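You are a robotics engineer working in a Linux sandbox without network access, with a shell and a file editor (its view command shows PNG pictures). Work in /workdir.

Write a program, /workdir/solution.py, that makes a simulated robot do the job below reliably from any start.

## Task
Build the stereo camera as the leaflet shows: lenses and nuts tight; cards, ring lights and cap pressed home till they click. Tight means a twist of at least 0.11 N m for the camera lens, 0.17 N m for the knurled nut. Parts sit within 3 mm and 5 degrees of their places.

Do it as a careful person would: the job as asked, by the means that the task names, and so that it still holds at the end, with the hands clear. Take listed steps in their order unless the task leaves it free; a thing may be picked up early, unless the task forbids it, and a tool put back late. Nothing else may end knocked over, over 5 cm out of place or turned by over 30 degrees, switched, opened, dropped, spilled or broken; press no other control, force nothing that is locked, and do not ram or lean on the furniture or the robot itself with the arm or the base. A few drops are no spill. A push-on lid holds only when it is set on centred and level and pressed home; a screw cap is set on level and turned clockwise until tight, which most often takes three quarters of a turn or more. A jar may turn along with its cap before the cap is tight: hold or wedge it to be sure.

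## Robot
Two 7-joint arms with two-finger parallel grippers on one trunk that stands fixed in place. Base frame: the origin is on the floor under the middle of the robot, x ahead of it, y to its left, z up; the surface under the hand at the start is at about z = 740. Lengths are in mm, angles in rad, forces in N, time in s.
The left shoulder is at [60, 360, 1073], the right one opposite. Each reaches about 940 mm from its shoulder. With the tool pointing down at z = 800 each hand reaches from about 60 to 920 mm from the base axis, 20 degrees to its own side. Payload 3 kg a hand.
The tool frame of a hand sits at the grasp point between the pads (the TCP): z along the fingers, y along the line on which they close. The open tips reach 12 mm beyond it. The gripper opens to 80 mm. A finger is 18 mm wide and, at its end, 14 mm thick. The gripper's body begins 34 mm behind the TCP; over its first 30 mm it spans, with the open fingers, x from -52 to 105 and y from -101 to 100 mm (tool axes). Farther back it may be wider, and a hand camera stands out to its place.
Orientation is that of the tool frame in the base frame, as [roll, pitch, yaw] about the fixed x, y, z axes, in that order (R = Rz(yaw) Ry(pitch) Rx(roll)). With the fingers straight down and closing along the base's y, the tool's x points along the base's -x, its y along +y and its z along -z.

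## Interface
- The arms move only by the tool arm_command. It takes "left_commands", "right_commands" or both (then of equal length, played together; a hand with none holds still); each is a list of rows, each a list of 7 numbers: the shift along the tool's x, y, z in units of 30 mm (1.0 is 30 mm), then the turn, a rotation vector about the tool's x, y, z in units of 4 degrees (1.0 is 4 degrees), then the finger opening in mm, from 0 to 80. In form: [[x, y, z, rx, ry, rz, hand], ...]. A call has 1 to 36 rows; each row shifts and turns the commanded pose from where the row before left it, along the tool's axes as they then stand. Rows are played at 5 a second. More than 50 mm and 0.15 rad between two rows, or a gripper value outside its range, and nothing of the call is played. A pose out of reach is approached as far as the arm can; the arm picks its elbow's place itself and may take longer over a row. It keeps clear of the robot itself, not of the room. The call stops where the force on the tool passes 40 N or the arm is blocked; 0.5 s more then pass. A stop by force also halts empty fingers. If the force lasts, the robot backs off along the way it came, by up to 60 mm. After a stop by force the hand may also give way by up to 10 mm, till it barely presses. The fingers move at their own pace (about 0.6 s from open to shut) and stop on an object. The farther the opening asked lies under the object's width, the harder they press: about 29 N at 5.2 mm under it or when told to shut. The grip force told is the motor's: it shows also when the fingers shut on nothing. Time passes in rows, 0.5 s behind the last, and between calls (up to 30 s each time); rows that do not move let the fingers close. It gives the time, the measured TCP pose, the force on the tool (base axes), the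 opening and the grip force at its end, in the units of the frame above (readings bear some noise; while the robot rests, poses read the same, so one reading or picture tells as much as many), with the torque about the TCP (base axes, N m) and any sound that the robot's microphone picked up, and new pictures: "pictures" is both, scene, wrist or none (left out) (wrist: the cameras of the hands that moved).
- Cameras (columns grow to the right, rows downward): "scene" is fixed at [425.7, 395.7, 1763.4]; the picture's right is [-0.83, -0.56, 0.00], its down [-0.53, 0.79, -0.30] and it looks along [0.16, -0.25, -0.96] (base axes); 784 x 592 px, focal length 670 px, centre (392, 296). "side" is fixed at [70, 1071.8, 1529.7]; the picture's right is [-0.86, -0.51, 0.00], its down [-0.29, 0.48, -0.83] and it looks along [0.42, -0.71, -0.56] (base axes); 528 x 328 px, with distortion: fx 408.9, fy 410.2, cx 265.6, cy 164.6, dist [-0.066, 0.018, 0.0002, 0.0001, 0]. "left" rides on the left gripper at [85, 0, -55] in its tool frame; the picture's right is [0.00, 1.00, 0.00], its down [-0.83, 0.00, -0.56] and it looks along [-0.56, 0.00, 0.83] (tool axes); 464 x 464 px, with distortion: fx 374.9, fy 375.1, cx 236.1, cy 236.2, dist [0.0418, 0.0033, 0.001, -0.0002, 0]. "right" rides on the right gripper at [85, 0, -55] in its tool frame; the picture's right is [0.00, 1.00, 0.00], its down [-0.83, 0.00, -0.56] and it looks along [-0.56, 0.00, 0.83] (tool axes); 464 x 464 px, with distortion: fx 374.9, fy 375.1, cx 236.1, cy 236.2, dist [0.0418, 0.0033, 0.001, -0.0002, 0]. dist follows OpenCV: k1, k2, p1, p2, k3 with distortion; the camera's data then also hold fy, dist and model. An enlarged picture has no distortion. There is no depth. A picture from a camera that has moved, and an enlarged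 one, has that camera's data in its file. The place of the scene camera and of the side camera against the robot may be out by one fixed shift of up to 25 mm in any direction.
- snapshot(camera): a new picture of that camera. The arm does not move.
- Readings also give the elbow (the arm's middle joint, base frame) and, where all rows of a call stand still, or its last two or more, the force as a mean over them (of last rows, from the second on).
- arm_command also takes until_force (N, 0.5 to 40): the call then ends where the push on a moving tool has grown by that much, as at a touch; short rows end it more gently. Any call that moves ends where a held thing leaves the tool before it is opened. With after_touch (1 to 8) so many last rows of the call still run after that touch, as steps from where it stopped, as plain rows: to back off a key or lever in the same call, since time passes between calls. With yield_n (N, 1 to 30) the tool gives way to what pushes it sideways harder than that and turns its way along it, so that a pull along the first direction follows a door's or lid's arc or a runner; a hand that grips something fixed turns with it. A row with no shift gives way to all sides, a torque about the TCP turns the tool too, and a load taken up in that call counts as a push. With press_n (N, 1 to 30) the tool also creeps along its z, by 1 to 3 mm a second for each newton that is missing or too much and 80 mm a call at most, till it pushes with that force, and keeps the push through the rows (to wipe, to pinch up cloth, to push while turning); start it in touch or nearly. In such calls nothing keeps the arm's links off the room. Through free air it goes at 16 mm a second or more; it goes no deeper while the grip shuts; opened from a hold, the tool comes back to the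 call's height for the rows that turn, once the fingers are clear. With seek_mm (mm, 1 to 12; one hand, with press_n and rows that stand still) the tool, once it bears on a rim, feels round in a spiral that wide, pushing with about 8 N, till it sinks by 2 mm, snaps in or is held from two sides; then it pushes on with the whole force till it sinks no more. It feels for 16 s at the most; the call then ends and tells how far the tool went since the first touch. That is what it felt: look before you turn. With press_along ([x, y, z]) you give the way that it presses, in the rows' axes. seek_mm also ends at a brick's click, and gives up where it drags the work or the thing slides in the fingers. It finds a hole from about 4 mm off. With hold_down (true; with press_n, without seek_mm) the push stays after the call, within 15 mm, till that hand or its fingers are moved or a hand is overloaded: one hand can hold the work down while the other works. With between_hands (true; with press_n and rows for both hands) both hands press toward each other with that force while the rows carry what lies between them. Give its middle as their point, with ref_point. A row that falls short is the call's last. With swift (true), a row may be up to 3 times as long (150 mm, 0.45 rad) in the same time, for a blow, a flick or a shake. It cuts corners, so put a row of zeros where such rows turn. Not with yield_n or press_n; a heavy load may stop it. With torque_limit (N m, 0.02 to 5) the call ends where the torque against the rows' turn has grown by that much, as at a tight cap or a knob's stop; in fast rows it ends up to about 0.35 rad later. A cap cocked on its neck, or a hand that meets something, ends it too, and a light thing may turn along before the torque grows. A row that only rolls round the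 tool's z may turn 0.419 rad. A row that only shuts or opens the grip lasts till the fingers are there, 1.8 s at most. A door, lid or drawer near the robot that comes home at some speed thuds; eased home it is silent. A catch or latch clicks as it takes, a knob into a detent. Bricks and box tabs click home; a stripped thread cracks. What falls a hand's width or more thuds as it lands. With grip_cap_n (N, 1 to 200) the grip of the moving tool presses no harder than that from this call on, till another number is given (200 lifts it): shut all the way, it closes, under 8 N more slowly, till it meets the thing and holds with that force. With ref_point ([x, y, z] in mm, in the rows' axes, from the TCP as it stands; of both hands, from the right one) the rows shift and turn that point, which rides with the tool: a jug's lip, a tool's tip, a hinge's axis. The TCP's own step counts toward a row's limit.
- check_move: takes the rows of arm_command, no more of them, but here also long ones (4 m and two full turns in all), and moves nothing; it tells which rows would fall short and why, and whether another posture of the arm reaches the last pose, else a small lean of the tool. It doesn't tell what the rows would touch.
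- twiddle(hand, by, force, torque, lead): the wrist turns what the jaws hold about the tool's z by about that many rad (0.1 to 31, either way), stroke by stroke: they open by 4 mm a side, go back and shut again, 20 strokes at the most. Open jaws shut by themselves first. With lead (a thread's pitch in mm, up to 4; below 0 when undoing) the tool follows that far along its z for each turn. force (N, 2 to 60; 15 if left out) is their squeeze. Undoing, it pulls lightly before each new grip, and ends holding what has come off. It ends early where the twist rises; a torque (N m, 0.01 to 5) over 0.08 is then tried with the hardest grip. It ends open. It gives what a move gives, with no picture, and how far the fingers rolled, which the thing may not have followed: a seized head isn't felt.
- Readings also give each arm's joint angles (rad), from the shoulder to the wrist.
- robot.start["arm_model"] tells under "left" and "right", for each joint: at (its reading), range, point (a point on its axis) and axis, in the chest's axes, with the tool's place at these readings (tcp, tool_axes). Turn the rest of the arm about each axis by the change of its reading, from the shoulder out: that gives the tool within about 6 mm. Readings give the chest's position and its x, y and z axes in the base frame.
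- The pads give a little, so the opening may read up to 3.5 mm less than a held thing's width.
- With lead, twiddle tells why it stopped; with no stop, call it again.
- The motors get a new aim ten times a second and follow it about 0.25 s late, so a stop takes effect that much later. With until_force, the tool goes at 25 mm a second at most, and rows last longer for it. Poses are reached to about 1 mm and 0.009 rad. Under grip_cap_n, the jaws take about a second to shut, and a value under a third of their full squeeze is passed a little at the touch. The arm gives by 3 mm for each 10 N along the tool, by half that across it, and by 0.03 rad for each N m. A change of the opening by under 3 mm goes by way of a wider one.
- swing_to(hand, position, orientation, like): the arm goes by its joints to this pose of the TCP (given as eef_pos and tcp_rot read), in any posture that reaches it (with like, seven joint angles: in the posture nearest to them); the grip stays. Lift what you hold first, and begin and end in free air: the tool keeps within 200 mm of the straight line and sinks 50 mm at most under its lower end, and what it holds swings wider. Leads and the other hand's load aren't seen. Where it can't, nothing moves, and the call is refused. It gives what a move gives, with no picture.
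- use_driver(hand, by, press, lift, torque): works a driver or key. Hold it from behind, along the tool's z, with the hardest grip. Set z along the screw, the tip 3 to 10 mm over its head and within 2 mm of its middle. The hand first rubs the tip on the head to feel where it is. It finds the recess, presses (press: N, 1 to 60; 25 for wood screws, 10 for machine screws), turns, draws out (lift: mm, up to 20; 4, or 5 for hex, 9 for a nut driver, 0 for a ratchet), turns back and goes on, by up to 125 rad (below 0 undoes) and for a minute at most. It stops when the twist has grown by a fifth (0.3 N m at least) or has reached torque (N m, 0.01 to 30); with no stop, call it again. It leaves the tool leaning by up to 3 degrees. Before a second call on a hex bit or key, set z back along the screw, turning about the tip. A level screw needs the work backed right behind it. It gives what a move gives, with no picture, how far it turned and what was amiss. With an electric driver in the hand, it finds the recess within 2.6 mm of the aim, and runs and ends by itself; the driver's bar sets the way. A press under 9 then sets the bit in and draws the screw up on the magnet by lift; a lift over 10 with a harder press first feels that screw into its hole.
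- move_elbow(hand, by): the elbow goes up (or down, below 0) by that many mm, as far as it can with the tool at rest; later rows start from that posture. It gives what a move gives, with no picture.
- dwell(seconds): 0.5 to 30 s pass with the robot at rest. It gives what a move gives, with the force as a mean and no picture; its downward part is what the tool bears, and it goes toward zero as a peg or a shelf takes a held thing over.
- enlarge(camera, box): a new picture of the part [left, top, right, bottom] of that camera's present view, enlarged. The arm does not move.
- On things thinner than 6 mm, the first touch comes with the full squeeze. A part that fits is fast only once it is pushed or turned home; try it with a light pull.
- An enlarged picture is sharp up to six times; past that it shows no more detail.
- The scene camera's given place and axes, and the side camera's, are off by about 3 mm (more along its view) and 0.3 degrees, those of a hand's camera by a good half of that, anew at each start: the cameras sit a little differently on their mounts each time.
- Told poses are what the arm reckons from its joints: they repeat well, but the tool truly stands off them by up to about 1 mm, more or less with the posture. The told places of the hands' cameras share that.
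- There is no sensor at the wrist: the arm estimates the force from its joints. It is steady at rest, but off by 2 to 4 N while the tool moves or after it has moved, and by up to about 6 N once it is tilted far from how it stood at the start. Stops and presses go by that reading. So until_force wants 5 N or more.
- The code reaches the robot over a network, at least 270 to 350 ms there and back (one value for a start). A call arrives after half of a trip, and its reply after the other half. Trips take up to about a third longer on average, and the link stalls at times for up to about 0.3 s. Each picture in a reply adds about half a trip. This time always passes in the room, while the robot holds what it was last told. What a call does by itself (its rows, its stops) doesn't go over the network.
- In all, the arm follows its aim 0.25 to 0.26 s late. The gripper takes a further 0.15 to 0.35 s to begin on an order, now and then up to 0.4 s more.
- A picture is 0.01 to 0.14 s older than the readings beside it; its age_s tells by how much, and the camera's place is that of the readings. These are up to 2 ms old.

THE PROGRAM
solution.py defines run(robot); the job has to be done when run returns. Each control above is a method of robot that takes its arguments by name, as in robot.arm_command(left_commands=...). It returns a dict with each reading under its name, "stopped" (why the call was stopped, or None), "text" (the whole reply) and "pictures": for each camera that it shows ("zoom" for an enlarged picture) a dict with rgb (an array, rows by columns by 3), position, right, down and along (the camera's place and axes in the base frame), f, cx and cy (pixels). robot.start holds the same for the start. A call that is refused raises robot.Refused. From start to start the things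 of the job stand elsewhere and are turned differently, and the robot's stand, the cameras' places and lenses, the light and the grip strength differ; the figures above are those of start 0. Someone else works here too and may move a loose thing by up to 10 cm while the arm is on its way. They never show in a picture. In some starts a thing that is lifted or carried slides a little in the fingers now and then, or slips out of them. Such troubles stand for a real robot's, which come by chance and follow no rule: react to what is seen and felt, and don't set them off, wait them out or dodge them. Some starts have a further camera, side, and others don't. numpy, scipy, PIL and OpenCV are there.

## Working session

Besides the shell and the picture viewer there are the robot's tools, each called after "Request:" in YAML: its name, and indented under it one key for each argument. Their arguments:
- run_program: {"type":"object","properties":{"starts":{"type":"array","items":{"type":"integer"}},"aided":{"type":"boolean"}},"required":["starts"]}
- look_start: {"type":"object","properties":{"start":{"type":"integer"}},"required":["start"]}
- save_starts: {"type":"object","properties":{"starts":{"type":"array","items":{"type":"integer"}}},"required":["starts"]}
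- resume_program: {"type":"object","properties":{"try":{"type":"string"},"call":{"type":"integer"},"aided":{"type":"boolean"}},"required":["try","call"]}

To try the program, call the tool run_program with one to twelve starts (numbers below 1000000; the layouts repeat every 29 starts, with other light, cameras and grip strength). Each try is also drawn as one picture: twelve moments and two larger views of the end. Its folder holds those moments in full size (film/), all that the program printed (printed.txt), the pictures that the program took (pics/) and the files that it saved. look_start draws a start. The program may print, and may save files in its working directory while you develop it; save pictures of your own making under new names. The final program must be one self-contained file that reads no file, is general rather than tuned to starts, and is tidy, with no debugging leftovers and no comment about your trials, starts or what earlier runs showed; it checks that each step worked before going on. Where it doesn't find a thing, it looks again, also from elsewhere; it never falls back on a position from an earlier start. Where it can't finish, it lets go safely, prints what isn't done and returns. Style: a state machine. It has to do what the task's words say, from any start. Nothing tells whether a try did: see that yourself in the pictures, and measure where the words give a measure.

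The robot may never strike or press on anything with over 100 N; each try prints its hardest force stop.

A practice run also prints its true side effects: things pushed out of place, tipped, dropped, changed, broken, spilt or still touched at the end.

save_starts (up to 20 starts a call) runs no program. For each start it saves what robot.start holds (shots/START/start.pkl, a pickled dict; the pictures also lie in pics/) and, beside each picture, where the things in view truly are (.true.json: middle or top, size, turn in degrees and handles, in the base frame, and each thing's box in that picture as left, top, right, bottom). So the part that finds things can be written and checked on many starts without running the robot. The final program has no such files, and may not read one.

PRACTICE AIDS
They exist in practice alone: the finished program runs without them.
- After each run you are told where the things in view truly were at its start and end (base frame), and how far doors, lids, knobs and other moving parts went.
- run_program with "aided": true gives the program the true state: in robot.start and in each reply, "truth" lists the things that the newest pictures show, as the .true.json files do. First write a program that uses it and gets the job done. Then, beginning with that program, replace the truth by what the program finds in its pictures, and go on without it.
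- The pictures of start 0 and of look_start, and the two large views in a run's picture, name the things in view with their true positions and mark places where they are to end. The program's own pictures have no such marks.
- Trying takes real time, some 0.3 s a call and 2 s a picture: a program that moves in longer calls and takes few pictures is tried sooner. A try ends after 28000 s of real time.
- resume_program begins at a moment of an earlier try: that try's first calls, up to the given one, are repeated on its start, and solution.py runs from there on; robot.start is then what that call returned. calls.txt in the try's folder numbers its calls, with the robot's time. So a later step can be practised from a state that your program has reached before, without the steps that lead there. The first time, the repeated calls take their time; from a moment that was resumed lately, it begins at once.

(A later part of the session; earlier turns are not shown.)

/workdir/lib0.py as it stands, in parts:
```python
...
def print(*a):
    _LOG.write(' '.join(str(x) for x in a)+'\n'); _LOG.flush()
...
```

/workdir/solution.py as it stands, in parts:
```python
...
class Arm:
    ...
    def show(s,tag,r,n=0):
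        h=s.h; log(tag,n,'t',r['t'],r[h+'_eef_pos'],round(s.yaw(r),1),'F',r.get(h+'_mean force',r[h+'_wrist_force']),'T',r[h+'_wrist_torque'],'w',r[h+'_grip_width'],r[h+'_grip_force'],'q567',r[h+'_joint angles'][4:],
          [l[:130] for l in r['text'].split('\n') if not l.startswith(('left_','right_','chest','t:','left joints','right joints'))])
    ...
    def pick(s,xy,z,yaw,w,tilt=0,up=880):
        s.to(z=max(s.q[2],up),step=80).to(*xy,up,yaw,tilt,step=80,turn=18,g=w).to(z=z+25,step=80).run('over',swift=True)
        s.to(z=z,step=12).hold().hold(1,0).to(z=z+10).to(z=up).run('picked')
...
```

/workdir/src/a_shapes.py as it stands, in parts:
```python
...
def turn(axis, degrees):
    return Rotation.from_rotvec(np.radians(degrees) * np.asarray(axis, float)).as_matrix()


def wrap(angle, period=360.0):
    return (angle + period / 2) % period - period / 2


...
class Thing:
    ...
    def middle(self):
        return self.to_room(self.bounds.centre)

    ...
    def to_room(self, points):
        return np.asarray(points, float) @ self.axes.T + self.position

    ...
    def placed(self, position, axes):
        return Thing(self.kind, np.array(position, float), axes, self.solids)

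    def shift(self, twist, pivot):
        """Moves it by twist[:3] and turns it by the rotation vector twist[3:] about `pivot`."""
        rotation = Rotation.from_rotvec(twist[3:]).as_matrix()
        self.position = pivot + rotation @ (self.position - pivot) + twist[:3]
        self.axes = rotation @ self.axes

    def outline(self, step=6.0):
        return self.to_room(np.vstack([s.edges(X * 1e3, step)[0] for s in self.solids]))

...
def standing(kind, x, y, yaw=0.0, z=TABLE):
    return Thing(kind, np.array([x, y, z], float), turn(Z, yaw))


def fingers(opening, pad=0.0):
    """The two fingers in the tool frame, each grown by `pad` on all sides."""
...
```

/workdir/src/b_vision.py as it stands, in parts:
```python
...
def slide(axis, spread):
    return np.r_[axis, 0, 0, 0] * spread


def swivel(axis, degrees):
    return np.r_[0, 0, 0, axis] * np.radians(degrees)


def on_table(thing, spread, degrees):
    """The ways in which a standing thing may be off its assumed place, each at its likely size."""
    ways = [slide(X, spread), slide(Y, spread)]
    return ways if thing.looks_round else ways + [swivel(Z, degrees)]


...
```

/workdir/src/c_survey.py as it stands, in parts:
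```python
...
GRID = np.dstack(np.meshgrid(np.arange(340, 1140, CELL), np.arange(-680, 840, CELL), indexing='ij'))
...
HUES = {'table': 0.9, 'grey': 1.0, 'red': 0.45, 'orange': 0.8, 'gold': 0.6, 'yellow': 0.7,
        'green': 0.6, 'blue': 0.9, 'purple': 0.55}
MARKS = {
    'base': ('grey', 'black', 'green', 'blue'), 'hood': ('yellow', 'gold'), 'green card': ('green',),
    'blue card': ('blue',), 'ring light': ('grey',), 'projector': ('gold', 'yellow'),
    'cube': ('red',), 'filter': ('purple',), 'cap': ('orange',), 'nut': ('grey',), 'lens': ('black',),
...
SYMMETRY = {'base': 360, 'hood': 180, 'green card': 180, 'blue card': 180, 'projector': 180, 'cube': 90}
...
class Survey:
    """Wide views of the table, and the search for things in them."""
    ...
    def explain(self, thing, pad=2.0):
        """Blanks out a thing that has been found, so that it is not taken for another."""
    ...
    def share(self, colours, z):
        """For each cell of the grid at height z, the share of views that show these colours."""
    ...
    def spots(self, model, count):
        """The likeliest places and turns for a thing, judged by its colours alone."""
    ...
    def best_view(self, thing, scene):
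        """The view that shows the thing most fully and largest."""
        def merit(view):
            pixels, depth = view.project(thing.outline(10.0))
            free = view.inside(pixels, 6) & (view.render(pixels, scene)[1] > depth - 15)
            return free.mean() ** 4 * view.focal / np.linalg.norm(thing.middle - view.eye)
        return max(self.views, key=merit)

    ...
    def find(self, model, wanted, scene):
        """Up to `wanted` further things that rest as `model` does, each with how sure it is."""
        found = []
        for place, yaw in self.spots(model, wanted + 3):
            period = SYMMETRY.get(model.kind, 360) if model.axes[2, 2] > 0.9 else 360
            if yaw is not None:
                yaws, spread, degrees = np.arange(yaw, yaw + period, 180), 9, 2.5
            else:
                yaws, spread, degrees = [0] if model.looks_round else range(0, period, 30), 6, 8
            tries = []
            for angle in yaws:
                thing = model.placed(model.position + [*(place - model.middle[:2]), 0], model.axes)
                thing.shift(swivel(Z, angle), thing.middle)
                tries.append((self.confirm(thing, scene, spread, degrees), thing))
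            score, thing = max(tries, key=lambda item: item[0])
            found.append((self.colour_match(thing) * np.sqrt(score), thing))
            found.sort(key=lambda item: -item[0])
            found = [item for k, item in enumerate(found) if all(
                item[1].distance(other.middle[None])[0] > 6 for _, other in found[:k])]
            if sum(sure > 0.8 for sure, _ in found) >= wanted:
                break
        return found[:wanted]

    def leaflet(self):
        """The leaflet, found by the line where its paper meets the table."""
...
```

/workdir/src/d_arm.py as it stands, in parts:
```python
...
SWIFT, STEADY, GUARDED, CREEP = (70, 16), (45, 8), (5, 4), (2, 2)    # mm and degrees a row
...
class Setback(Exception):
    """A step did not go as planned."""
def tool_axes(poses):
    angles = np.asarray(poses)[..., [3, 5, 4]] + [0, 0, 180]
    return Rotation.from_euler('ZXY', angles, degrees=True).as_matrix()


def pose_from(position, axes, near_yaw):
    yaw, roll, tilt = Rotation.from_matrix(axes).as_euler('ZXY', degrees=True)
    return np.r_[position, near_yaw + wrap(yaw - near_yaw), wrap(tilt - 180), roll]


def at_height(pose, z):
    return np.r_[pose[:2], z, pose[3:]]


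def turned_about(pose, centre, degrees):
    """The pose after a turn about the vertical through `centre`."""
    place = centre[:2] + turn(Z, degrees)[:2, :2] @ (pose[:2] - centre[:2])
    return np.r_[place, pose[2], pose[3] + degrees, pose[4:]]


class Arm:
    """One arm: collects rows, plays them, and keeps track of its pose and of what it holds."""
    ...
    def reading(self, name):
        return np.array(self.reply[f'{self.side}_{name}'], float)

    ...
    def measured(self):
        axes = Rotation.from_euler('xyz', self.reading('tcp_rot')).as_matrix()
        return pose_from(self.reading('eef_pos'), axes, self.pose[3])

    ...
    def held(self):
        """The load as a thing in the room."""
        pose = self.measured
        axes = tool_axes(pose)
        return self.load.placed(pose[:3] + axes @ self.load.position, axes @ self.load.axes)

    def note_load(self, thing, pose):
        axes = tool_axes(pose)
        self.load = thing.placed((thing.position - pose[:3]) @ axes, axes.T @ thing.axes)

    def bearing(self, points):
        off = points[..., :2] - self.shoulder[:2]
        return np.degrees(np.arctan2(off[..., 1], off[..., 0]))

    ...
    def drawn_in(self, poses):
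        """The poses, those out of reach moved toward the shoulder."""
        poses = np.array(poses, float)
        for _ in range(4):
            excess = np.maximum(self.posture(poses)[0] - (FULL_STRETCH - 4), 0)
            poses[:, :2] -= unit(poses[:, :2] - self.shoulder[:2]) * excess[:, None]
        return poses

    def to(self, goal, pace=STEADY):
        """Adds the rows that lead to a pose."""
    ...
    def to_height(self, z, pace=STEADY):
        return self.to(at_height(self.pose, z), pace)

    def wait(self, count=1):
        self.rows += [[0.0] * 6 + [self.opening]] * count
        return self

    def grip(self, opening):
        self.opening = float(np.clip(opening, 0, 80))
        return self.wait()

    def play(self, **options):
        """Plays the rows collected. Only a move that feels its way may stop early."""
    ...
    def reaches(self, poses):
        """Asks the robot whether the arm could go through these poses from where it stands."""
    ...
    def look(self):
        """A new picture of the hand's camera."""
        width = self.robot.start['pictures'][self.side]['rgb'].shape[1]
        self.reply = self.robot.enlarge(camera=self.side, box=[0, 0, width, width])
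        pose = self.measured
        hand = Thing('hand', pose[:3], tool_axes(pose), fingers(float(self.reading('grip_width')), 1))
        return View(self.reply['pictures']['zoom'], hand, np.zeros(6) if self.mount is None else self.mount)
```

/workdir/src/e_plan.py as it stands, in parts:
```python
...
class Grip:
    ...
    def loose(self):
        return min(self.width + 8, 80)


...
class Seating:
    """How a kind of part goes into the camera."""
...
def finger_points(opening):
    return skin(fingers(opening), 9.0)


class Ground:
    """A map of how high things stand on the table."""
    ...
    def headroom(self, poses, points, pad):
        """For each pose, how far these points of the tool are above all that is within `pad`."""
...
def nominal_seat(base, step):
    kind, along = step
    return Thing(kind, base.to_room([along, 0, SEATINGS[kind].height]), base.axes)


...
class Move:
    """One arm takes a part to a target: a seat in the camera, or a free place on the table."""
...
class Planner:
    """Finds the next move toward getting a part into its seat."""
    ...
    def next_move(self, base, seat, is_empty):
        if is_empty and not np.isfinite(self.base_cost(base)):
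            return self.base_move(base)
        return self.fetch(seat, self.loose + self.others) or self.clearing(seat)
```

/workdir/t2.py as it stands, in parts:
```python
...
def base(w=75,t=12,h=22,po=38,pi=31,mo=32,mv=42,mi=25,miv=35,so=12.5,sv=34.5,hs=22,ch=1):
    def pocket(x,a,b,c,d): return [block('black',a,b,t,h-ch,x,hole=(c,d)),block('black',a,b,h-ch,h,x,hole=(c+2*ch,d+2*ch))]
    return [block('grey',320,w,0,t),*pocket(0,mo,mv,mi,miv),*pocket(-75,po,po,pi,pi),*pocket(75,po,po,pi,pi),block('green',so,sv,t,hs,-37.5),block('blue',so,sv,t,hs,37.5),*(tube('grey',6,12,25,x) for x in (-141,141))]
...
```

```bash
cd /workdir; cat > src/f_build.py <<'E'


# ---------------------------------------------------------------------------------------------
# The state machine
# ---------------------------------------------------------------------------------------------

SEARCH_ORDER = ('base', 'hood', 'green card', 'blue card', 'ring light', 'projector', 'cube',
                'filter', 'cap', 'nut', 'lens')
HOLDER_FLOOR = TABLE + 5
CLEAR_HEIGHT = TABLE + 92       # above any loose part
MOST_SETBACKS = 6               # for one step

# Where the hands look from, as [x, y, z, yaw, tilt]: first from the robot's side, then from others.
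FIRST_VIEWS = {'left': [(620, 480, 1150, 0, 20), (740, 300, 1100, 0, 0), (620, 180, 1150, 0, 20)],
               'right': [(620, -340, 1150, 0, 20), (740, -160, 1100, 0, 0), (620, -100, 1150, 0, 20)]}
OTHER_VIEWS = {'left': [(720, 620, 1060, 30, 15), (790, 380, 1060, -90, 15), (770, 160, 1060, -90, 15),
                        (520, 200, 1060, -90, 25)],
               'right': [(720, -400, 1060, -30, 15), (790, -300, 1060, 90, 15), (770, -130, 1060, 90, 15),
                         (520, -150, 1060, 90, 25)]}


class Builder:
    """Works through the leaflet. Each state is a method that returns the next one."""

    def __init__(self, robot):
        self.robot = robot
        self.arms = [Arm(robot, 'left'), Arm(robot, 'right')]
        self.base, self.mounted, self.loose, self.fixtures = None, [], [], {}
        self.tabletop = None
        self.move = None
        self.setbacks, self.failed = 0, []
        self.watchful, self.stale = True, False

    def run(self):
        state = self.survey
        while state:
            try:
                state = state()
            except (Setback, self.robot.Refused) as trouble:
                print(f'Setback: {trouble}')
                self.setbacks += 1
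                state = self.recover if self.setbacks <= MOST_SETBACKS + 3 else None
        for kind, _ in STEPS[len(self.mounted):]:
            print(f'Not done: {kind}')

    @property
    def assembly(self):
        return [self.base] + self.mounted if self.base else []

    @property
    def scene(self):
        return self.assembly + self.loose + list(self.fixtures.values())

    def seat(self):
        """Where the part of the present step belongs, judged from the part that takes it."""
        kind, along = step = STEPS[len(self.mounted)]
        seat = nominal_seat(self.base, step)
        host = self.host(seat)
        seat.position[:2] = host.to_room([0 if host.kind == 'cube' else along, 0, 0])[:2]
        return seat

    def host(self, seat):
        return min((thing for thing in self.assembly if thing.kind == SEATINGS[seat.kind].host),
                   key=lambda thing: np.linalg.norm(thing.position - seat.position))

    # ----- Getting about -----

    def clear_height(self, arm, poses):
        """The least height of the TCP at which hand and load clear everything at these poses."""
        load = [arm.load.outline(10.0)] if arm.load else []
        points = np.vstack([BODY_POINTS, finger_points(round(arm.opening))] + load)
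        poses = np.array([at_height(pose, 0) for pose in poses])
        return max(16 - Ground(self.scene).headroom(poses, points, 18).min(),
                   CLEAR_HEIGHT - TABLE - Ground([]).headroom(poses, points, 2).min())

    def travel(self, arm, goal):
        """Takes a hand over everything to a pose, or as far down toward it as is clear."""
        for other in self.arms:
            if other is not arm:
                self.park(other)
        self.cross(arm, np.array(goal, float))

    def cross(self, arm, goal):
        pace = STEADY if arm.load and arm.load.kind in ('hood', 'base') else SWIFT
        goal = arm.drawn_in([at_height(goal, max(goal[2], self.clear_height(arm, [goal])))])[0]
        start, change = arm.pose, goal - arm.pose
        count = int(max(np.linalg.norm(change[:2]) / pace[0], np.linalg.norm(change[3:]) / pace[1])) + 1
        path = np.linspace(at_height(start, max(start[2], CLEAR_HEIGHT)), goal, 3 * count + 1)
        path[:, 2] = np.maximum(path[:, 2], self.clear_height(arm, arm.drawn_in(path)))
        if path[0, 2] > start[2] + 1:
            arm.to_height(path[0, 2], STEADY).wait()
        for pose in arm.drawn_in(path[3::3]):
            arm.to(pose, (1.4 * pace[0], pace[1] + 0.1) if pace is SWIFT else pace)
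        if path[-1, 2] > goal[2] + 1:
            arm.wait().to(goal, STEADY)
        arm.wait().play(swift=pace is SWIFT)
        if np.abs(arm.measured - goal).max() > 3:
            arm.to(goal).wait().play()
        if np.abs(arm.measured - goal).max() > 6:
            raise Setback(f'the {arm.side} arm fell short')

    def park(self, arm):
        rest = np.array([420, 570 * arm.sign, 1040, 0, 0, 0])
        if np.abs(arm.pose - rest).max() > 10:
            self.cross(arm, rest)

    # ----- Looking -----

    def observe(self, arm):
        """Takes a picture, and notes if it shows something near the hand that is not on the map."""
        view = arm.look()
        if self.watchful:
            survey = Survey([view])
            for thing in self.scene + ([arm.held] if arm.load else []):
                survey.explain(thing, 10.0)
            strange = survey.share(set(HUES) - {'table', 'blue'}, TABLE + 10) > 0.8
            near = np.linalg.norm(GRID - arm.pose[:2], axis=2) < 220
            strange = (strange & near & self.tabletop).astype(np.uint8)
            self.stale |= bool(cv2.erode(strange, np.ones((4, 4), np.uint8)).any())
        return view

    def locate_assembly(self, view, seat, load=()):
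        """Fits what is built so far, above all around a seat."""
        scene = self.scene + list(load)
        group = [thing.placed(thing.position, thing.axes) for thing in self.assembly]
        rest = [thing for thing in scene if thing not in self.assembly]
        fit([view], group, rest, on_table(self.base, 4, 1.0), focus=seat.position)
        rise = slide(Z, 0.7)
        score, count = fit([view], group, rest, on_table(self.base, 1, 0.5) + [rise], False, seat.position)
        if score < 0.45 or count < 60:
            raise Setback('the base is not where it was')
        self.base, self.mounted = group[0], group[1:]
        host = self.host(seat)
        if host is not self.base:
            ways = [slide(X, 0.4), slide(Y, 0.4), swivel(Z, 0.2)]
            fit([view], [host], self.assembly + rest, ways, False, seat.position)

    def measure_load(self, arm, view):
        """Fits the held part, to learn how it lies in the fingers."""
        along, across, _ = turn(Z, arm.pose[3]).T
        firm = [slide(along, 1.5), slide(across, 0.7), slide(Z, 0.7), swivel(across, 0.3)]
        slipped = [slide(along, 4), slide(Z, 5), swivel(across, 6), slide(across, 0.7)]
        tries = []
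        for ways, handicap in ((firm, 0.0), (slipped, 0.1)):
            part = arm.held
            ways = ways + ([] if part.looks_round else [swivel(Z, 0.5)])
            tries.append((fit([view], [part], self.scene, ways)[0] - handicap, part))
        score, part = max(tries, key=lambda item: item[0])
        if score > 0.3:
            arm.note_load(part, arm.measured)

    def search(self, views):
        """Finds the base and all parts still to be fitted. Tells whether none is missing."""
        survey = Survey(views)
        self.tabletop = survey.tabletop if self.tabletop is None else self.tabletop
        wanted = [kind for kind, _ in STEPS[len(self.mounted):]]
        self.loose = []
        if not self.find_assembly(survey):
            return False
        for thing in self.scene:
            survey.explain(thing)
        for kind in SEARCH_ORDER[1:]:
            model = standing(kind, 0, 0, 0, HOLDER_FLOOR if 'card' in kind else TABLE)
            for sure, thing in survey.find(model, wanted.count(kind), self.scene):
                if sure > 0.28:
                    self.loose.append(thing)
                    survey.explain(thing)
            self.find_fixtures(survey)
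        return len(self.loose) == len(wanted)

    def find_assembly(self, survey):
        if self.mounted:
            group = self.assembly
            view = survey.best_view(self.base, self.loose)
            if fit([view], group, [], on_table(self.base, 5, 2))[0] > 0.45:
                return True
        anchor = next((thing for thing in self.mounted if thing.kind == 'hood'), self.base)
        model = standing(anchor.kind, 0, 0, 0, anchor.position[2]) if anchor else standing('base', 0, 0)
        found = [thing for sure, thing in survey.find(model, 1, []) if sure > 0.4]
        if found and self.mounted:
            twist = swivel(Z, wrap(found[0].yaw - anchor.yaw, SYMMETRY[anchor.kind]))
            twist[:2] = (found[0].position - anchor.position)[:2]
            pivot = anchor.position
            for thing in self.assembly:
                thing.shift(twist, pivot)
        elif found:
            self.base = found[0]
        return bool(found)

    def find_fixtures(self, survey):
        """Notes the leaflet, and the holder that the cards stand in."""
        cards = [thing.position for thing in self.loose if 'card' in thing.kind]
        found = [survey.leaflet()] if 'leaflet' not in self.fixtures else []
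        if 'holder' not in self.fixtures and len(cards) == 2 and 50 < np.linalg.norm(cards[1] - cards[0]) < 70:
            along = cards[1] - cards[0]
            found.append(standing('holder', *np.mean(cards, 0)[:2], np.degrees(np.arctan2(along[1], along[0]))))
        for thing in filter(None, found):
            self.fixtures[thing.kind] = thing
            survey.explain(thing, 4.0)

    # ----- States -----

    def survey(self):
        views = []
        for places in (FIRST_VIEWS, OTHER_VIEWS):
            for arm in self.arms:
                for place in places[arm.side]:
                    self.travel(arm, [*place, 0])
                    views.append(arm.look())
            if self.search(views):
                break
        self.stale = False
        if not self.base:
            raise Setback('the base is nowhere to be seen')
        return self.calibrate

    def calibrate(self):
        """Each hand looks at the base from three sides to learn how its camera sits."""
        for arm in self.arms[::-1]:
            if arm.mount is None:
                views = []
                for twist in (0, 80, -80):
                    yaw = arm.bearing(self.base.position) + twist
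                    self.travel(arm, [*self.base.position[:2], 900, yaw, 0, 0])
                    views.append(self.observe(arm))
                mount, score, misfit = calibrate(views, self.base, self.scene)
                if score < 0.5 or misfit > 0.6:
                    raise Setback('the base is not where it was')
                arm.mount = mount
        return self.choose

    def choose(self):
        if len(self.mounted) == len(STEPS):
            return self.finish
        if self.stale:
            self.watchful = False
            return self.survey
        others = self.assembly + list(self.fixtures.values())
        planner = Planner(self.arms, self.loose, others, self.tabletop, self.failed)
        self.move = planner.next_move(self.base, self.seat(), not self.mounted)
        if not self.move:
            raise Setback(f'there is no way to fetch a {self.seat().kind}')
        return self.sight if self.move.is_step and self.move.part.kind == 'hood' else self.approach

    def sight(self):
        """The hood hides the base from the hand that holds it, so that hand looks beforehand."""
        arm = self.move.arm
        self.travel(arm, at_height(self.move.place, 900))
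        self.locate_assembly(self.observe(arm), self.move.target)
        self.move.target = self.seat()
        return self.approach

    def approach(self):
        move, arm = self.move, self.move.arm
        arm.opening = move.grip.wide
        self.travel(arm, at_height(move.pick, move.pick[2] + (90 if move.part.kind == 'hood' else 60)))
        view = self.observe(arm)
        part = move.part.placed(move.part.position, move.part.axes)
        others = [thing for thing in self.scene if thing is not move.part]
        score, count = fit([view], [part], others, on_table(part, 4, 2 if part.bounds.half[0] > 100 else 5))
        if score < 0.4 or count < 25:
            raise Setback(f'the {part.kind} is not where it was')
        if self.stale:
            return self.choose
        move.pick = move.grip.pose(part, move.pick[3] + wrap(part.yaw - move.part.yaw), move.pick[4])
        move.part.position, move.part.axes = part.position, part.axes
        return self.grasp

    def grasp(self):
        move, arm = self.move, self.move.arm
        if not arm.reaches([at_height(move.pick, arm.pose[2]), move.pick]):
            self.failed.append((arm, move.pick))
            raise Setback(f'the {move.part.kind} is out of reach this way')
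        arm.to_over(move.pick, move.part.middle[2] + move.part.bounds.half[2] + 20 - move.pick[2])
        if arm.to(move.pick, GUARDED).play(until_force=10) and arm.pose[2] > move.pick[2] + 2:
            self.failed.append((arm, move.pick))
            raise Setback(f'the hand met something above the {move.part.kind}')
        arm.grip(0).wait().play(grip_cap_n=200)
        if abs(arm.reading('grip_width') - move.grip.width) > 2.5:
            self.failed.append((arm, move.pick))
            raise Setback(f'the fingers missed the {move.part.kind}')
        arm.note_load(move.part, move.pick)
        if move.part is self.base:
            self.base = None
        else:
            self.loose.remove(move.part)
        arm.to_height(arm.pose[2] + 14, (7, 2))
        return self.carry

    def carry(self):
        move, arm = self.move, self.move.arm
        self.travel(arm, move.place)
        self.check_hold(arm)
        view = self.observe(arm)
        self.measure_load(arm, view)
        if move.is_step and arm.load.kind != 'hood':
            self.locate_assembly(view, move.target, [arm.held])
            move.target = self.seat()
        return self.set_down

    def check_hold(self, arm):
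        if abs(arm.reading('grip_width') - self.move.grip.width) > 2.5:
            raise Setback(f'the {arm.load.kind} has left the fingers')

    def set_down(self):
        """Lowers the part by touch, and feels for the opening if it lands on the rim."""
        move, arm = self.move, self.move.arm
        kind = move.part.kind
        seating = SEATINGS[kind] if move.is_step or 'card' in kind else Seating(0, 0, 4)
        goal = arm.pose_for(move.target, move.place)
        goal[2] += THREADS[kind].travel if move.is_step and kind in THREADS else 0
        arm.sounds = ''
        arm.to_over(goal, 70 if kind == 'hood' else seating.depth + 18)
        if not arm.to(at_height(goal, goal[2] + seating.depth + 6), GUARDED).play(until_force=9):
            arm.to(at_height(arm.pose + goal - arm.measured, arm.pose[2] - 2), CREEP)
        for force in (6, 12):
            arm.to_height(goal[2] - 0.3 * force - 3, CREEP).play(until_force=force)
            if arm.pose[2] - goal[2] < seating.entered:
                break
        else:
            if move.is_step:
                arm.wait(3).play(press_n=9, seek_mm=3)
        self.check_hold(arm)
        if arm.measured[2] - goal[2] > seating.entered + (1.5 if kind in THREADS else 0):
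            raise Setback(f'the {kind} does not go in')
        if not move.is_step:
            return self.release
        return self.screw if kind in THREADS else self.press if seating.clicks else self.release

    def press(self):
        arm = self.move.arm
        home = arm.pose_for(self.move.target, arm.pose)[2]
        arm.to_height(home - 8, CREEP).play(until_force=18)
        return self.release

    def screw(self):
        """Turns the part on, stroke by stroke, till the pads slip at the torque wanted."""
        move, arm = self.move, self.move.arm
        thread, centre = THREADS[move.part.kind], arm.held.position
        start = at_height(arm.pose, move.grip.pose(move.target, 0, thread.tilt)[2])
        arc = [turned_about(start, centre, -angle) for angle in np.linspace(0, thread.stroke, 2 + int(thread.stroke / 20))]
        for index, pose in enumerate(arc[1:]):
            sway = 0.8 * np.array([np.cos(2 * index), np.sin(2 * index), 0, 0, 0, 0])
            arm.to(at_height(pose + sway * (thread.tilt != 0), arm.pose[2]), (5, 8))
        arm.play(press_n=4)

        def stroke(opening, slow):
            arm.grip(move.grip.loose)
            for pose in arc[-2::-1]:
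                arm.to(pose, (30, 21))
            arm.grip(opening).wait(2 * slow)
            for pose in arc[1:]:
                arm.to(pose, (30, 7 if slow and thread.tilt else 21))
            arm.wait()

        part, arm.load = arm.held, None
        for _ in range(int(thread.degrees / thread.stroke) - 1):
            stroke(move.grip.width - 2, False)
            if len(arm.rows) > 24:
                arm.play(swift=True)
        if arm.rows:
            arm.play(swift=True)
        tight = 0
        for _ in range(4 + int(700 / thread.stroke)):
            stroke(0, True)
            arm.play(swift=True, grip_cap_n=thread.squeeze)
            if abs(arm.reading('grip_width') - move.grip.width) > 2.5:
                break
            loaded = arm.reading('wrist_torque')[2]
            arm.grip(move.grip.loose).play()
            tight += loaded - arm.reading('wrist_torque')[2] > thread.torque
            if tight == 2:
                break
        self.is_tight = tight == 2
        self.placed = part.placed([*part.position[:2], move.target.position[2]], move.target.axes)
        return self.release

    def release(self):
        move, arm = self.move, self.move.arm
        part = arm.held if arm.load else self.placed
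        arm.grip(move.grip.loose).wait()
        arm.load = None
        arm.to_height(arm.pose[2] + 24, (8, 2))
        if move.is_step:
            return self.inspect
        part = standing(part.kind, *part.position[:2], part.yaw, move.target.position[2])
        if part.kind == 'base':
            self.base = part
        else:
            self.loose.append(part)
        self.cross(arm, arm.pose)
        return self.choose

    def inspect(self):
        """Looks whether the part sits where it should."""
        move, arm = self.move, self.move.arm
        self.loose.append(move.target)
        self.cross(arm, at_height(move.place, move.place[2] + (95 if move.part.kind == 'hood' else 60)))
        view = self.observe(arm)
        self.loose.remove(move.target)
        if move.part.kind != 'hood':
            self.locate_assembly(view, move.target, [move.target])
        part = self.seat()
        _, across, _ = turn(Z, arm.pose[3]).T
        score, _ = fit([view], [part], self.scene, [slide(Z, 3), slide(across, 1)])
        gap = part.position[2] - self.seat().position[2]
        if score < 0.4 or abs(gap) > 2.2:
            raise Setback(f'the {part.kind} does not sit in its place')
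        self.mounted.append(self.seat())
        self.setbacks, self.failed, self.watchful = 0, [], True
        return self.choose

    def recover(self):
        """Puts back what is still held, frees the hands and looks the table over again."""
        move = self.move
        for arm in self.arms:
            arm.rows, arm.pose = [], arm.measured
            if arm.load and abs(arm.reading('grip_width') - move.grip.width) < 2.5:
                arm.to_height(arm.pose[2] + 15, (5, 2))
                self.move = Move(arm, move.grip, move.part, move.pick, move.part, move.pick, 0, False)
                self.stale = True
                return self.carry
            arm.load = None
            if arm.opening < arm.reading('grip_width') + 4:
                arm.grip(arm.reading('grip_width') + 8).wait()
            arm.to_height(max(arm.pose[2], self.clear_height(arm, [arm.pose])), (15, 2)).play()
        return self.survey if self.setbacks <= MOST_SETBACKS else self.finish

    def finish(self):
        for arm in self.arms:
            self.park(arm)


def run(robot):
    Builder(robot).run()
E
python - <<'E'
s=open('/workdir/src/d_arm.py').read()
s=s.replace('''    def wait(self, count=1):''','''    def to_over(self, goal, height):
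        """Moves level till it is over a pose, then down to `height` above it."""
        self.to(at_height(goal, self.pose[2]))
        self.to_height(min(self.pose[2], goal[2] + height), (25, 2)).play()

    def wait(self, count=1):''')
s=s.replace('''    def bearing(self, points):''','''    def pose_for(self, target, near):
        """The pose, close to `near`, that has the load upright at a target."""
        axes = tool_axes(near)
        axes = Rotation.from_rotvec(np.cross(axes @ self.load.axes[:, 2], Z)).as_matrix() @ axes
        if target.kind in SYMMETRY:
            yaw = self.load.placed(target.position, axes @ self.load.axes).yaw
            axes = turn(Z, wrap(target.yaw - yaw, min(SYMMETRY[target.kind], 180))) @ axes
        return pose_from(target.position - axes @ self.load.position, axes, near[3])

    def bearing(self, points):''')
open('/workdir/src/d_arm.py','w').write(s)
s=open('/workdir/src/c_survey.py').read()
s=s.replace("self.spots(model, wanted + 3):","self.spots(model, wanted + 3) if wanted else ():")
open('/workdir/src/c_survey.py','w').write(s)
E
cat > src/z_debug.py <<'E'


# ===== development hooks =====
import pickle, time, traceback
LOG = open('log.txt', 'w')
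CALLS = [0]
TRUTH = {}
NAME = {'camera base': 'base', 'camera cube': 'cube', 'pattern projector': 'projector', 'camera hood': 'hood', 'lens filter': 'filter', 'image card': 'green card', 'power card': 'blue card', 'camera lens': 'lens', 'knurled nut': 'nut', 'ring light': 'ring light', 'projector cap': 'cap'}
VIEWS = []
def log(*a):
    LOG.write(' '.join(str(np.round(x, 2).tolist()) if isinstance(x, (np.ndarray, float, np.floating)) else str(x) for x in a) + '\n'); LOG.flush()
class Spy:
    def __init__(s, r): s.r = r; s.start = r.start; s.Refused = r.Refused; s.last = r.start
    def __getattr__(s, name):
        def call(**k):
            out = getattr(s.r, name)(**k); CALLS[0] += 1
            if 't' in out: s.last = out
            if out.get('truth'): TRUTH['now'] = out['truth']
            if name == 'arm_command':
                h = 'left' if 'left_commands' in k else 'right'
                log('   .', CALLS[0], out['t'], h[0], len(k[h + '_commands']), {a[:5]: b for a, b in k.items() if 'comm' not in a and a not in ('swift', 'press_along')} or '', out[h + '_eef_pos'], 'F', out[h + '_wrist_force'], 'Tz', out[h + '_wrist_torque'][2], 'w', out[h + '_grip_width'], out[h + '_grip_force'],
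                    [l[:150].replace('the force on the tool changed by as much as was asked', 'force') for l in out['text'].split('\n') if l and not l.startswith(('left_', 'right_', 'chest', 't:', 'left joints', 'right joints'))] or '')
            if name == 'check_move' and 'would fall short' in out['text']: log('   check', out['text'][:400])
            return out
        return call
def truth_near(thing):
    c = [t for t in TRUTH.get('now', []) if NAME.get(t['name']) == thing.kind]
    if not c: return ''
    t = min(c, key=lambda t: np.linalg.norm(np.array(t['centre']) - thing.middle))
    return 'truth %s yaw %s tilt %s foot %s' % (t['centre'], t['yaw'], t['tilt'], t['foot_top_z'][0])
_fit = fit
def fit(views, group, scene, ways, search=True, focus=None):
    p, a = group[0].position.copy(), group[0].axes.copy()
    r = _fit(views, group, scene, ways, search, focus)
    import sys
    who = sys._getframe(1).f_code.co_name
    if who not in ('confirm', 'calibrate'):
        g = group[0]
        log('      fit', who, g.kind, len(group), 'score %.2f n %d' % r, 'moved', g.position - p, Rotation.from_matrix(g.axes @ a.T).as_rotvec(degrees=True), 'at', g.position, round(g.yaw, 1), truth_near(g))
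    return r
_look = Arm.look
def look(s):
    v = _look(s); VIEWS.append((CALLS[0], s.side, v.rgb, v.focal, v.centre, v.eye.copy(), v.axes.copy(), s.measured, float(s.reading('grip_width')), TRUTH.get('now')))
    log('   look', len(VIEWS) - 1, s.measured)
    return v
Arm.look = look
def wrap_state(name):
    f = getattr(Builder, name)
    def g(s):
        log('==', name, s.robot.last['t'], len(s.mounted))
        t0 = time.process_time()
        try: r = f(s)
        except Exception as e:
            log('!!', name, type(e).__name__, e, '' if isinstance(e, Setback) else traceback.format_exc()); raise
        if name == 'choose' and s.move and r.__name__ in ('sight', 'approach'):
            m = s.move; log('   plan', m.arm.side, m.part.kind, 'step' if m.is_step else 'relocate', m.grip.width, m.pick, '->', m.place, 'cost', m.cost, 'cpu', time.process_time() - t0)
        if name == 'survey': log('   found', [(t.kind[:5], *t.position[:2].round().astype(int).tolist(), round(t.yaw)) for t in s.scene])
        if name == 'calibrate': log('   mounts', *[np.r_[a.mount[:3], np.degrees(a.mount[3:])] for a in s.arms])
        if s.stale: log('   STALE')
        return r
    g.__name__ = name
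    setattr(Builder, name, g)
for n in STATES_TO_LOG: wrap_state(n)
def run(robot):
    b = Builder(Spy(robot))
    try: b.run()
    finally:
        log('end', b.robot.last['t'], len(b.mounted))
        pickle.dump([(v[0], v[1], cv2.imencode('.png', v[2])[1]) + v[3:] for v in VIEWS], open('views.pkl', 'wb'))
E
cat > build.sh <<'E'
#!/bin/bash
# build.sh [debug] [extra file]
cd /workdir
cat src/[a-y]_*.py > solution.py
if [ "$1" = debug ]; then
  echo "STATES_TO_LOG = [n for n in 'survey calibrate choose sight approach grasp carry set_down press screw release push_home inspect recover finish'.split() if hasattr(Builder, n)]" >> solution.py
  cat src/z_debug.py >> solution.py
  [ -n "$2" ] && cat $2 >> solution.py
fi
python -m py_compile solution.py && wc -l solution.py
E
chmod +x build.sh; ./build.sh debug
```

```text
1621 solution.py
```

Request:
run_program:
  starts: [0,2,8,11]
  aided: true

```text
start 0: the program crashed; ended at 5 s after 3 calls; force stops 0; side effects: none; picture: runs/014_start0/film.png
truly, at the start (base frame, mm): camera base middle [559.0, 181.0, 752.0], turned 89.0 degrees; camera cube middle [592.0, 382.0, 759.0], turned 149.0 degrees; camera cube middle [844.0, 499.0, 759.0], turned -112.0 degrees; pattern projector middle [831.0, 428.0, 771.0], turned -128.0 degrees; camera hood middle [774.0, 221.0, 782.0], turned -113.0 degrees; lens filter middle [802.0, -45.0, 747.0], turned -93.0 degrees; lens filter middle [702.0, -49.0, 747.0], turned 156.0 degrees; image card middle [725.0, 410.0, 769.0], turned -90.0 degrees; power card middle [725.0, 470.0, 769.0], turned -90.0 degrees; camera lens middle [605.0, -233.0, 755.0], turned -65.0 degrees; camera lens middle [752.0, -197.0, 755.0], turned 3.0 degrees; knurled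 nut middle [572.0, 481.0, 748.0], turned 138.0 degrees; ring light middle [538.0, -28.0, 749.0], turned -76.0 degrees; knurled nut middle [659.0, 308.0, 748.0], turned -15.0 degrees; ring light middle [491.0, -152.0, 749.0], turned -33.0 degrees; projector cap middle [646.0, -2.0, 747.0], turned 78.0 degrees
truly, at the end (base frame, mm): camera base middle [559.0, 181.0, 752.0], turned 89.0 degrees; camera cube middle [592.0, 382.0, 759.0], turned 149.0 degrees; camera cube middle [844.0, 499.0, 759.0], turned -112.0 degrees; pattern projector middle [831.0, 428.0, 771.0], turned -128.0 degrees; camera hood middle [774.0, 221.0, 782.0], turned -113.0 degrees; lens filter middle [802.0, -45.0, 747.0], turned -93.0 degrees; lens filter middle [702.0, -49.0, 747.0], turned 156.0 degrees; image card middle [725.0, 410.0, 769.0], turned -90.0 degrees; power card middle [725.0, 470.0, 769.0], turned -90.0 degrees; camera lens middle [605.0, -233.0, 755.0], turned -65.0 degrees; camera lens middle [752.0, -197.0, 755.0], turned 3.0 degrees; knurled nut middle [572.0, 481.0, 748.0], turned 138.0 degrees; ring light middle [538.0, -28.0, 749.0], turned -76.0 degrees; knurled nut middle [659.0, 308.0, 748.0], turned -15.0 degrees; ring light middle [491.0, -152.0, 749.0], turned -33.0 degrees; projector cap middle [646.0, -2.0, 747.0], turned 78.0 degrees
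Traceback (most recent call last):
  File "solution.py", line 1618, in run
    try: b.run()
         ~~~~~^^
  File "solution.py", line 1154, in run
    state = state()
  File "solution.py", line 1604, in g
    try: r = f(s)
             ~^^^
  File "solution.py", line 1325, in survey
    views.append(arm.look())
                 ~~~~~~~~^^
  File "solution.py", line 1595, in look
    v = _look(s); VIEWS.append((CALLS[0], s.side, v.rgb, v.focal, v.centre, v.eye.copy(), v.axes.copy(), s.measured, float(s.reading('grip_width')), TRUTH.get('now')))
  File "solution.py", line 815, in look
    pose = self.measured
           ^^^^^^^^^^^^^
  File "solution.py", line 708, in measured
    axes = Rotation.from_euler('xyz', self.reading('tcp_rot')).as_matrix()
                                      ~~~~~~~~~~~~^^^^^^^^^^^
  File "solution.py", line 704, in reading
    return np.array(self.reply[f'{self.side}_{name}'], float)
                    ~~~~~~~~~~^^^^^^^^^^^^^^^^^^^^^^^
KeyError: 'left_tcp_rot'

start 2: the program crashed; ended at 5 s after 3 calls; force stops 0; side effects: none; picture: runs/014_start2/film.png
truly, at the start (base frame, mm): camera base middle [703.0, 86.0, 752.0], turned -89.0 degrees; camera cube middle [531.0, 439.0, 759.0], turned -112.0 degrees; camera cube middle [557.0, 523.0, 759.0], turned 86.0 degrees; pattern projector middle [741.0, 450.0, 771.0], turned -24.0 degrees; camera hood middle [847.0, 64.0, 782.0], turned -91.0 degrees; lens filter middle [569.0, -230.0, 747.0], turned -91.0 degrees; lens filter middle [550.0, -300.0, 747.0], turned -125.0 degrees; image card middle [775.0, 310.0, 769.0], turned -90.0 degrees; power card middle [775.0, 370.0, 769.0], turned -90.0 degrees; camera lens middle [541.0, -55.0, 755.0], turned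 -29.0 degrees; camera lens middle [508.0, -214.0, 755.0], turned -115.0 degrees; knurled nut middle [837.0, 401.0, 748.0], turned -95.0 degrees; ring light middle [762.0, -423.0, 749.0], turned 72.0 degrees; knurled nut middle [612.0, 341.0, 748.0], turned -93.0 degrees; ring light middle [775.0, -268.0, 749.0], turned 12.0 degrees; projector cap middle [685.0, -223.0, 747.0], turned 111.0 degrees
truly, at the end (base frame, mm): camera base middle [703.0, 86.0, 752.0], turned -89.0 degrees; camera cube middle [531.0, 439.0, 759.0], turned -112.0 degrees; camera cube middle [557.0, 523.0, 759.0], turned 86.0 degrees; pattern projector middle [741.0, 450.0, 771.0], turned -24.0 degrees; camera hood middle [847.0, 64.0, 782.0], turned -91.0 degrees; lens filter middle [569.0, -230.0, 747.0], turned -91.0 degrees; lens filter middle [550.0, -300.0, 747.0], turned -125.0 degrees; image card middle [775.0, 310.0, 769.0], turned -90.0 degrees; power card middle [775.0, 370.0, 769.0], turned -90.0 degrees; camera lens middle [541.0, -55.0, 755.0], turned -29.0 degrees; camera lens middle [508.0, -214.0, 755.0], turned -115.0 degrees; knurled nut middle [837.0, 401.0, 748.0], turned -95.0 degrees; ring light middle [762.0, -423.0, 749.0], turned 72.0 degrees; knurled nut middle [612.0, 341.0, 748.0], turned -93.0 degrees; ring light middle [775.0, -268.0, 749.0], turned 12.0 degrees; projector cap middle [685.0, -223.0, 747.0], turned 111.0 degrees
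Traceback (most recent call last):
  File "solution.py", line 1618, in run
    try: b.run()
         ~~~~~^^
  File "solution.py", line 1154, in run
    state = state()
  File "solution.py", line 1604, in g
    try: r = f(s)
             ~^^^
  File "solution.py", line 1325, in survey
    views.append(arm.look())
                 ~~~~~~~~^^
  File "solution.py", line 1595, in look
    v = _look(s); VIEWS.append((CALLS[0], s.side, v.rgb, v.focal, v.centre, v.eye.copy(), v.axes.copy(), s.measured, float(s.reading('grip_width')), TRUTH.get('now')))
  File "solution.py", line 815, in look
    pose = self.measured
           ^^^^^^^^^^^^^
  File "solution.py", line 708, in measured
    axes = Rotation.from_euler('xyz', self.reading('tcp_rot')).as_matrix()
                                      ~~~~~~~~~~~~^^^^^^^^^^^
  File "solution.py", line 704, in reading
    return np.array(self.reply[f'{self.side}_{name}'], float)
                    ~~~~~~~~~~^^^^^^^^^^^^^^^^^^^^^^^
KeyError: 'left_tcp_rot'

start 8: the program crashed; ended at 5 s after 3 calls; force stops 0; side effects: none; picture: runs/014_start8/film.png
truly, at the start (base frame, mm): camera base middle [614.0, -142.0, 752.0], turned -94.0 degrees; camera cube middle [624.0, 348.0, 759.0], turned -110.0 degrees; camera cube middle [520.0, 47.0, 759.0], turned -130.0 degrees; pattern projector middle [538.0, 282.0, 771.0], turned 38.0 degrees; camera hood middle [771.0, 80.0, 782.0], turned 78.0 degrees; lens filter middle [510.0, -438.0, 747.0], turned 97.0 degrees; lens filter middle [552.0, -381.0, 747.0], turned -16.0 degrees; image card middle [725.0, 260.0, 769.0], turned -90.0 degrees; power card middle [725.0, 320.0, 769.0], turned -90.0 degrees; camera lens middle [782.0, -344.0, 755.0], turned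 -113.0 degrees; camera lens middle [745.0, -226.0, 755.0], turned 177.0 degrees; knurled nut middle [522.0, 170.0, 748.0], turned 152.0 degrees; ring light middle [507.0, -53.0, 749.0], turned 25.0 degrees; knurled nut middle [735.0, 405.0, 748.0], turned 177.0 degrees; ring light middle [808.0, -280.0, 749.0], turned 178.0 degrees; projector cap middle [699.0, -347.0, 747.0], turned -3.0 degrees
truly, at the end (base frame, mm): camera base middle [614.0, -142.0, 752.0], turned -94.0 degrees; camera cube middle [624.0, 348.0, 759.0], turned -110.0 degrees; camera cube middle [520.0, 47.0, 759.0], turned -130.0 degrees; pattern projector middle [538.0, 282.0, 771.0], turned 38.0 degrees; camera hood middle [771.0, 80.0, 782.0], turned 78.0 degrees; lens filter middle [510.0, -438.0, 747.0], turned 97.0 degrees; lens filter middle [552.0, -381.0, 747.0], turned -16.0 degrees; image card middle [725.0, 260.0, 769.0], turned -90.0 degrees; power card middle [725.0, 320.0, 769.0], turned -90.0 degrees; camera lens middle [782.0, -344.0, 755.0], turned -113.0 degrees; camera lens middle [745.0, -226.0, 755.0], turned 177.0 degrees; knurled nut middle [522.0, 170.0, 748.0], turned 152.0 degrees; ring light middle [507.0, -53.0, 749.0], turned 25.0 degrees; knurled nut middle [735.0, 405.0, 748.0], turned 177.0 degrees; ring light middle [808.0, -280.0, 749.0], turned 178.0 degrees; projector cap middle [699.0, -347.0, 747.0], turned -3.0 degrees
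Traceback (most recent call last):
  File "solution.py", line 1618, in run
    try: b.run()
         ~~~~~^^
  File "solution.py", line 1154, in run
    state = state()
  File "solution.py", line 1604, in g
    try: r = f(s)
             ~^^^
  File "solution.py", line 1325, in survey
    views.append(arm.look())
                 ~~~~~~~~^^
  File "solution.py", line 1595, in look
    v = _look(s); VIEWS.append((CALLS[0], s.side, v.rgb, v.focal, v.centre, v.eye.copy(), v.axes.copy(), s.measured, float(s.reading('grip_width')), TRUTH.get('now')))
  File "solution.py", line 815, in look
    pose = self.measured
           ^^^^^^^^^^^^^
  File "solution.py", line 708, in measured
    axes = Rotation.from_euler('xyz', self.reading('tcp_rot')).as_matrix()
                                      ~~~~~~~~~~~~^^^^^^^^^^^
  File "solution.py", line 704, in reading
    return np.array(self.reply[f'{self.side}_{name}'], float)
                    ~~~~~~~~~~^^^^^^^^^^^^^^^^^^^^^^^
KeyError: 'left_tcp_rot'

start 11: the program crashed; ended at 5 s after 3 calls; force stops 0; side effects: none; picture: runs/014_start11/film.png
truly, at the start (base frame, mm): camera base middle [734.0, 41.0, 752.0], turned -90.0 degrees; camera cube middle [674.0, 356.0, 759.0], turned 101.0 degrees; camera cube middle [657.0, 152.0, 759.0], turned 107.0 degrees; pattern projector middle [921.0, 411.0, 771.0], turned -160.0 degrees; camera hood middle [882.0, 66.0, 782.0], turned 95.0 degrees; lens filter middle [628.0, -240.0, 747.0], turned 90.0 degrees; lens filter middle [600.0, -300.0, 747.0], turned -27.0 degrees; image card middle [825.0, 310.0, 769.0], turned -90.0 degrees; power card middle [825.0, 370.0, 769.0], turned -90.0 degrees; camera lens middle [717.0, -215.0, 755.0], turned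 127.0 degrees; camera lens middle [867.0, -304.0, 755.0], turned 98.0 degrees; knurled nut middle [593.0, 172.0, 748.0], turned 101.0 degrees; ring light middle [617.0, -4.0, 749.0], turned 78.0 degrees; knurled nut middle [597.0, 252.0, 748.0], turned 45.0 degrees; ring light middle [825.0, -221.0, 749.0], turned -9.0 degrees; projector cap middle [787.0, -343.0, 747.0], turned 24.0 degrees
truly, at the end (base frame, mm): camera base middle [734.0, 41.0, 752.0], turned -90.0 degrees; camera cube middle [674.0, 356.0, 759.0], turned 101.0 degrees; camera cube middle [657.0, 152.0, 759.0], turned 107.0 degrees; pattern projector middle [921.0, 411.0, 771.0], turned -160.0 degrees; camera hood middle [882.0, 66.0, 782.0], turned 95.0 degrees; lens filter middle [628.0, -240.0, 747.0], turned 90.0 degrees; lens filter middle [600.0, -300.0, 747.0], turned -27.0 degrees; image card middle [825.0, 310.0, 769.0], turned -90.0 degrees; power card middle [825.0, 370.0, 769.0], turned -90.0 degrees; camera lens middle [717.0, -215.0, 755.0], turned 127.0 degrees; camera lens middle [867.0, -304.0, 755.0], turned 98.0 degrees; knurled nut middle [593.0, 172.0, 748.0], turned 101.0 degrees; ring light middle [617.0, -4.0, 749.0], turned 78.0 degrees; knurled nut middle [597.0, 252.0, 748.0], turned 45.0 degrees; ring light middle [825.0, -221.0, 749.0], turned -9.0 degrees; projector cap middle [787.0, -343.0, 747.0], turned 24.0 degrees
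Traceback (most recent call last):
  File "solution.py", line 1618, in run
    try: b.run()
         ~~~~~^^
  File "solution.py", line 1154, in run
    state = state()
  File "solution.py", line 1604, in g
    try: r = f(s)
             ~^^^
  File "solution.py", line 1325, in survey
    views.append(arm.look())
                 ~~~~~~~~^^
  File "solution.py", line 1595, in look
    v = _look(s); VIEWS.append((CALLS[0], s.side, v.rgb, v.focal, v.centre, v.eye.copy(), v.axes.copy(), s.measured, float(s.reading('grip_width')), TRUTH.get('now')))
  File "solution.py", line 815, in look
    pose = self.measured
           ^^^^^^^^^^^^^
  File "solution.py", line 708, in measured
    axes = Rotation.from_euler('xyz', self.reading('tcp_rot')).as_matrix()
                                      ~~~~~~~~~~~~^^^^^^^^^^^
  File "solution.py", line 704, in reading
    return np.array(self.reply[f'{self.side}_{name}'], float)
                    ~~~~~~~~~~^^^^^^^^^^^^^^^^^^^^^^^
KeyError: 'left_tcp_rot'
```

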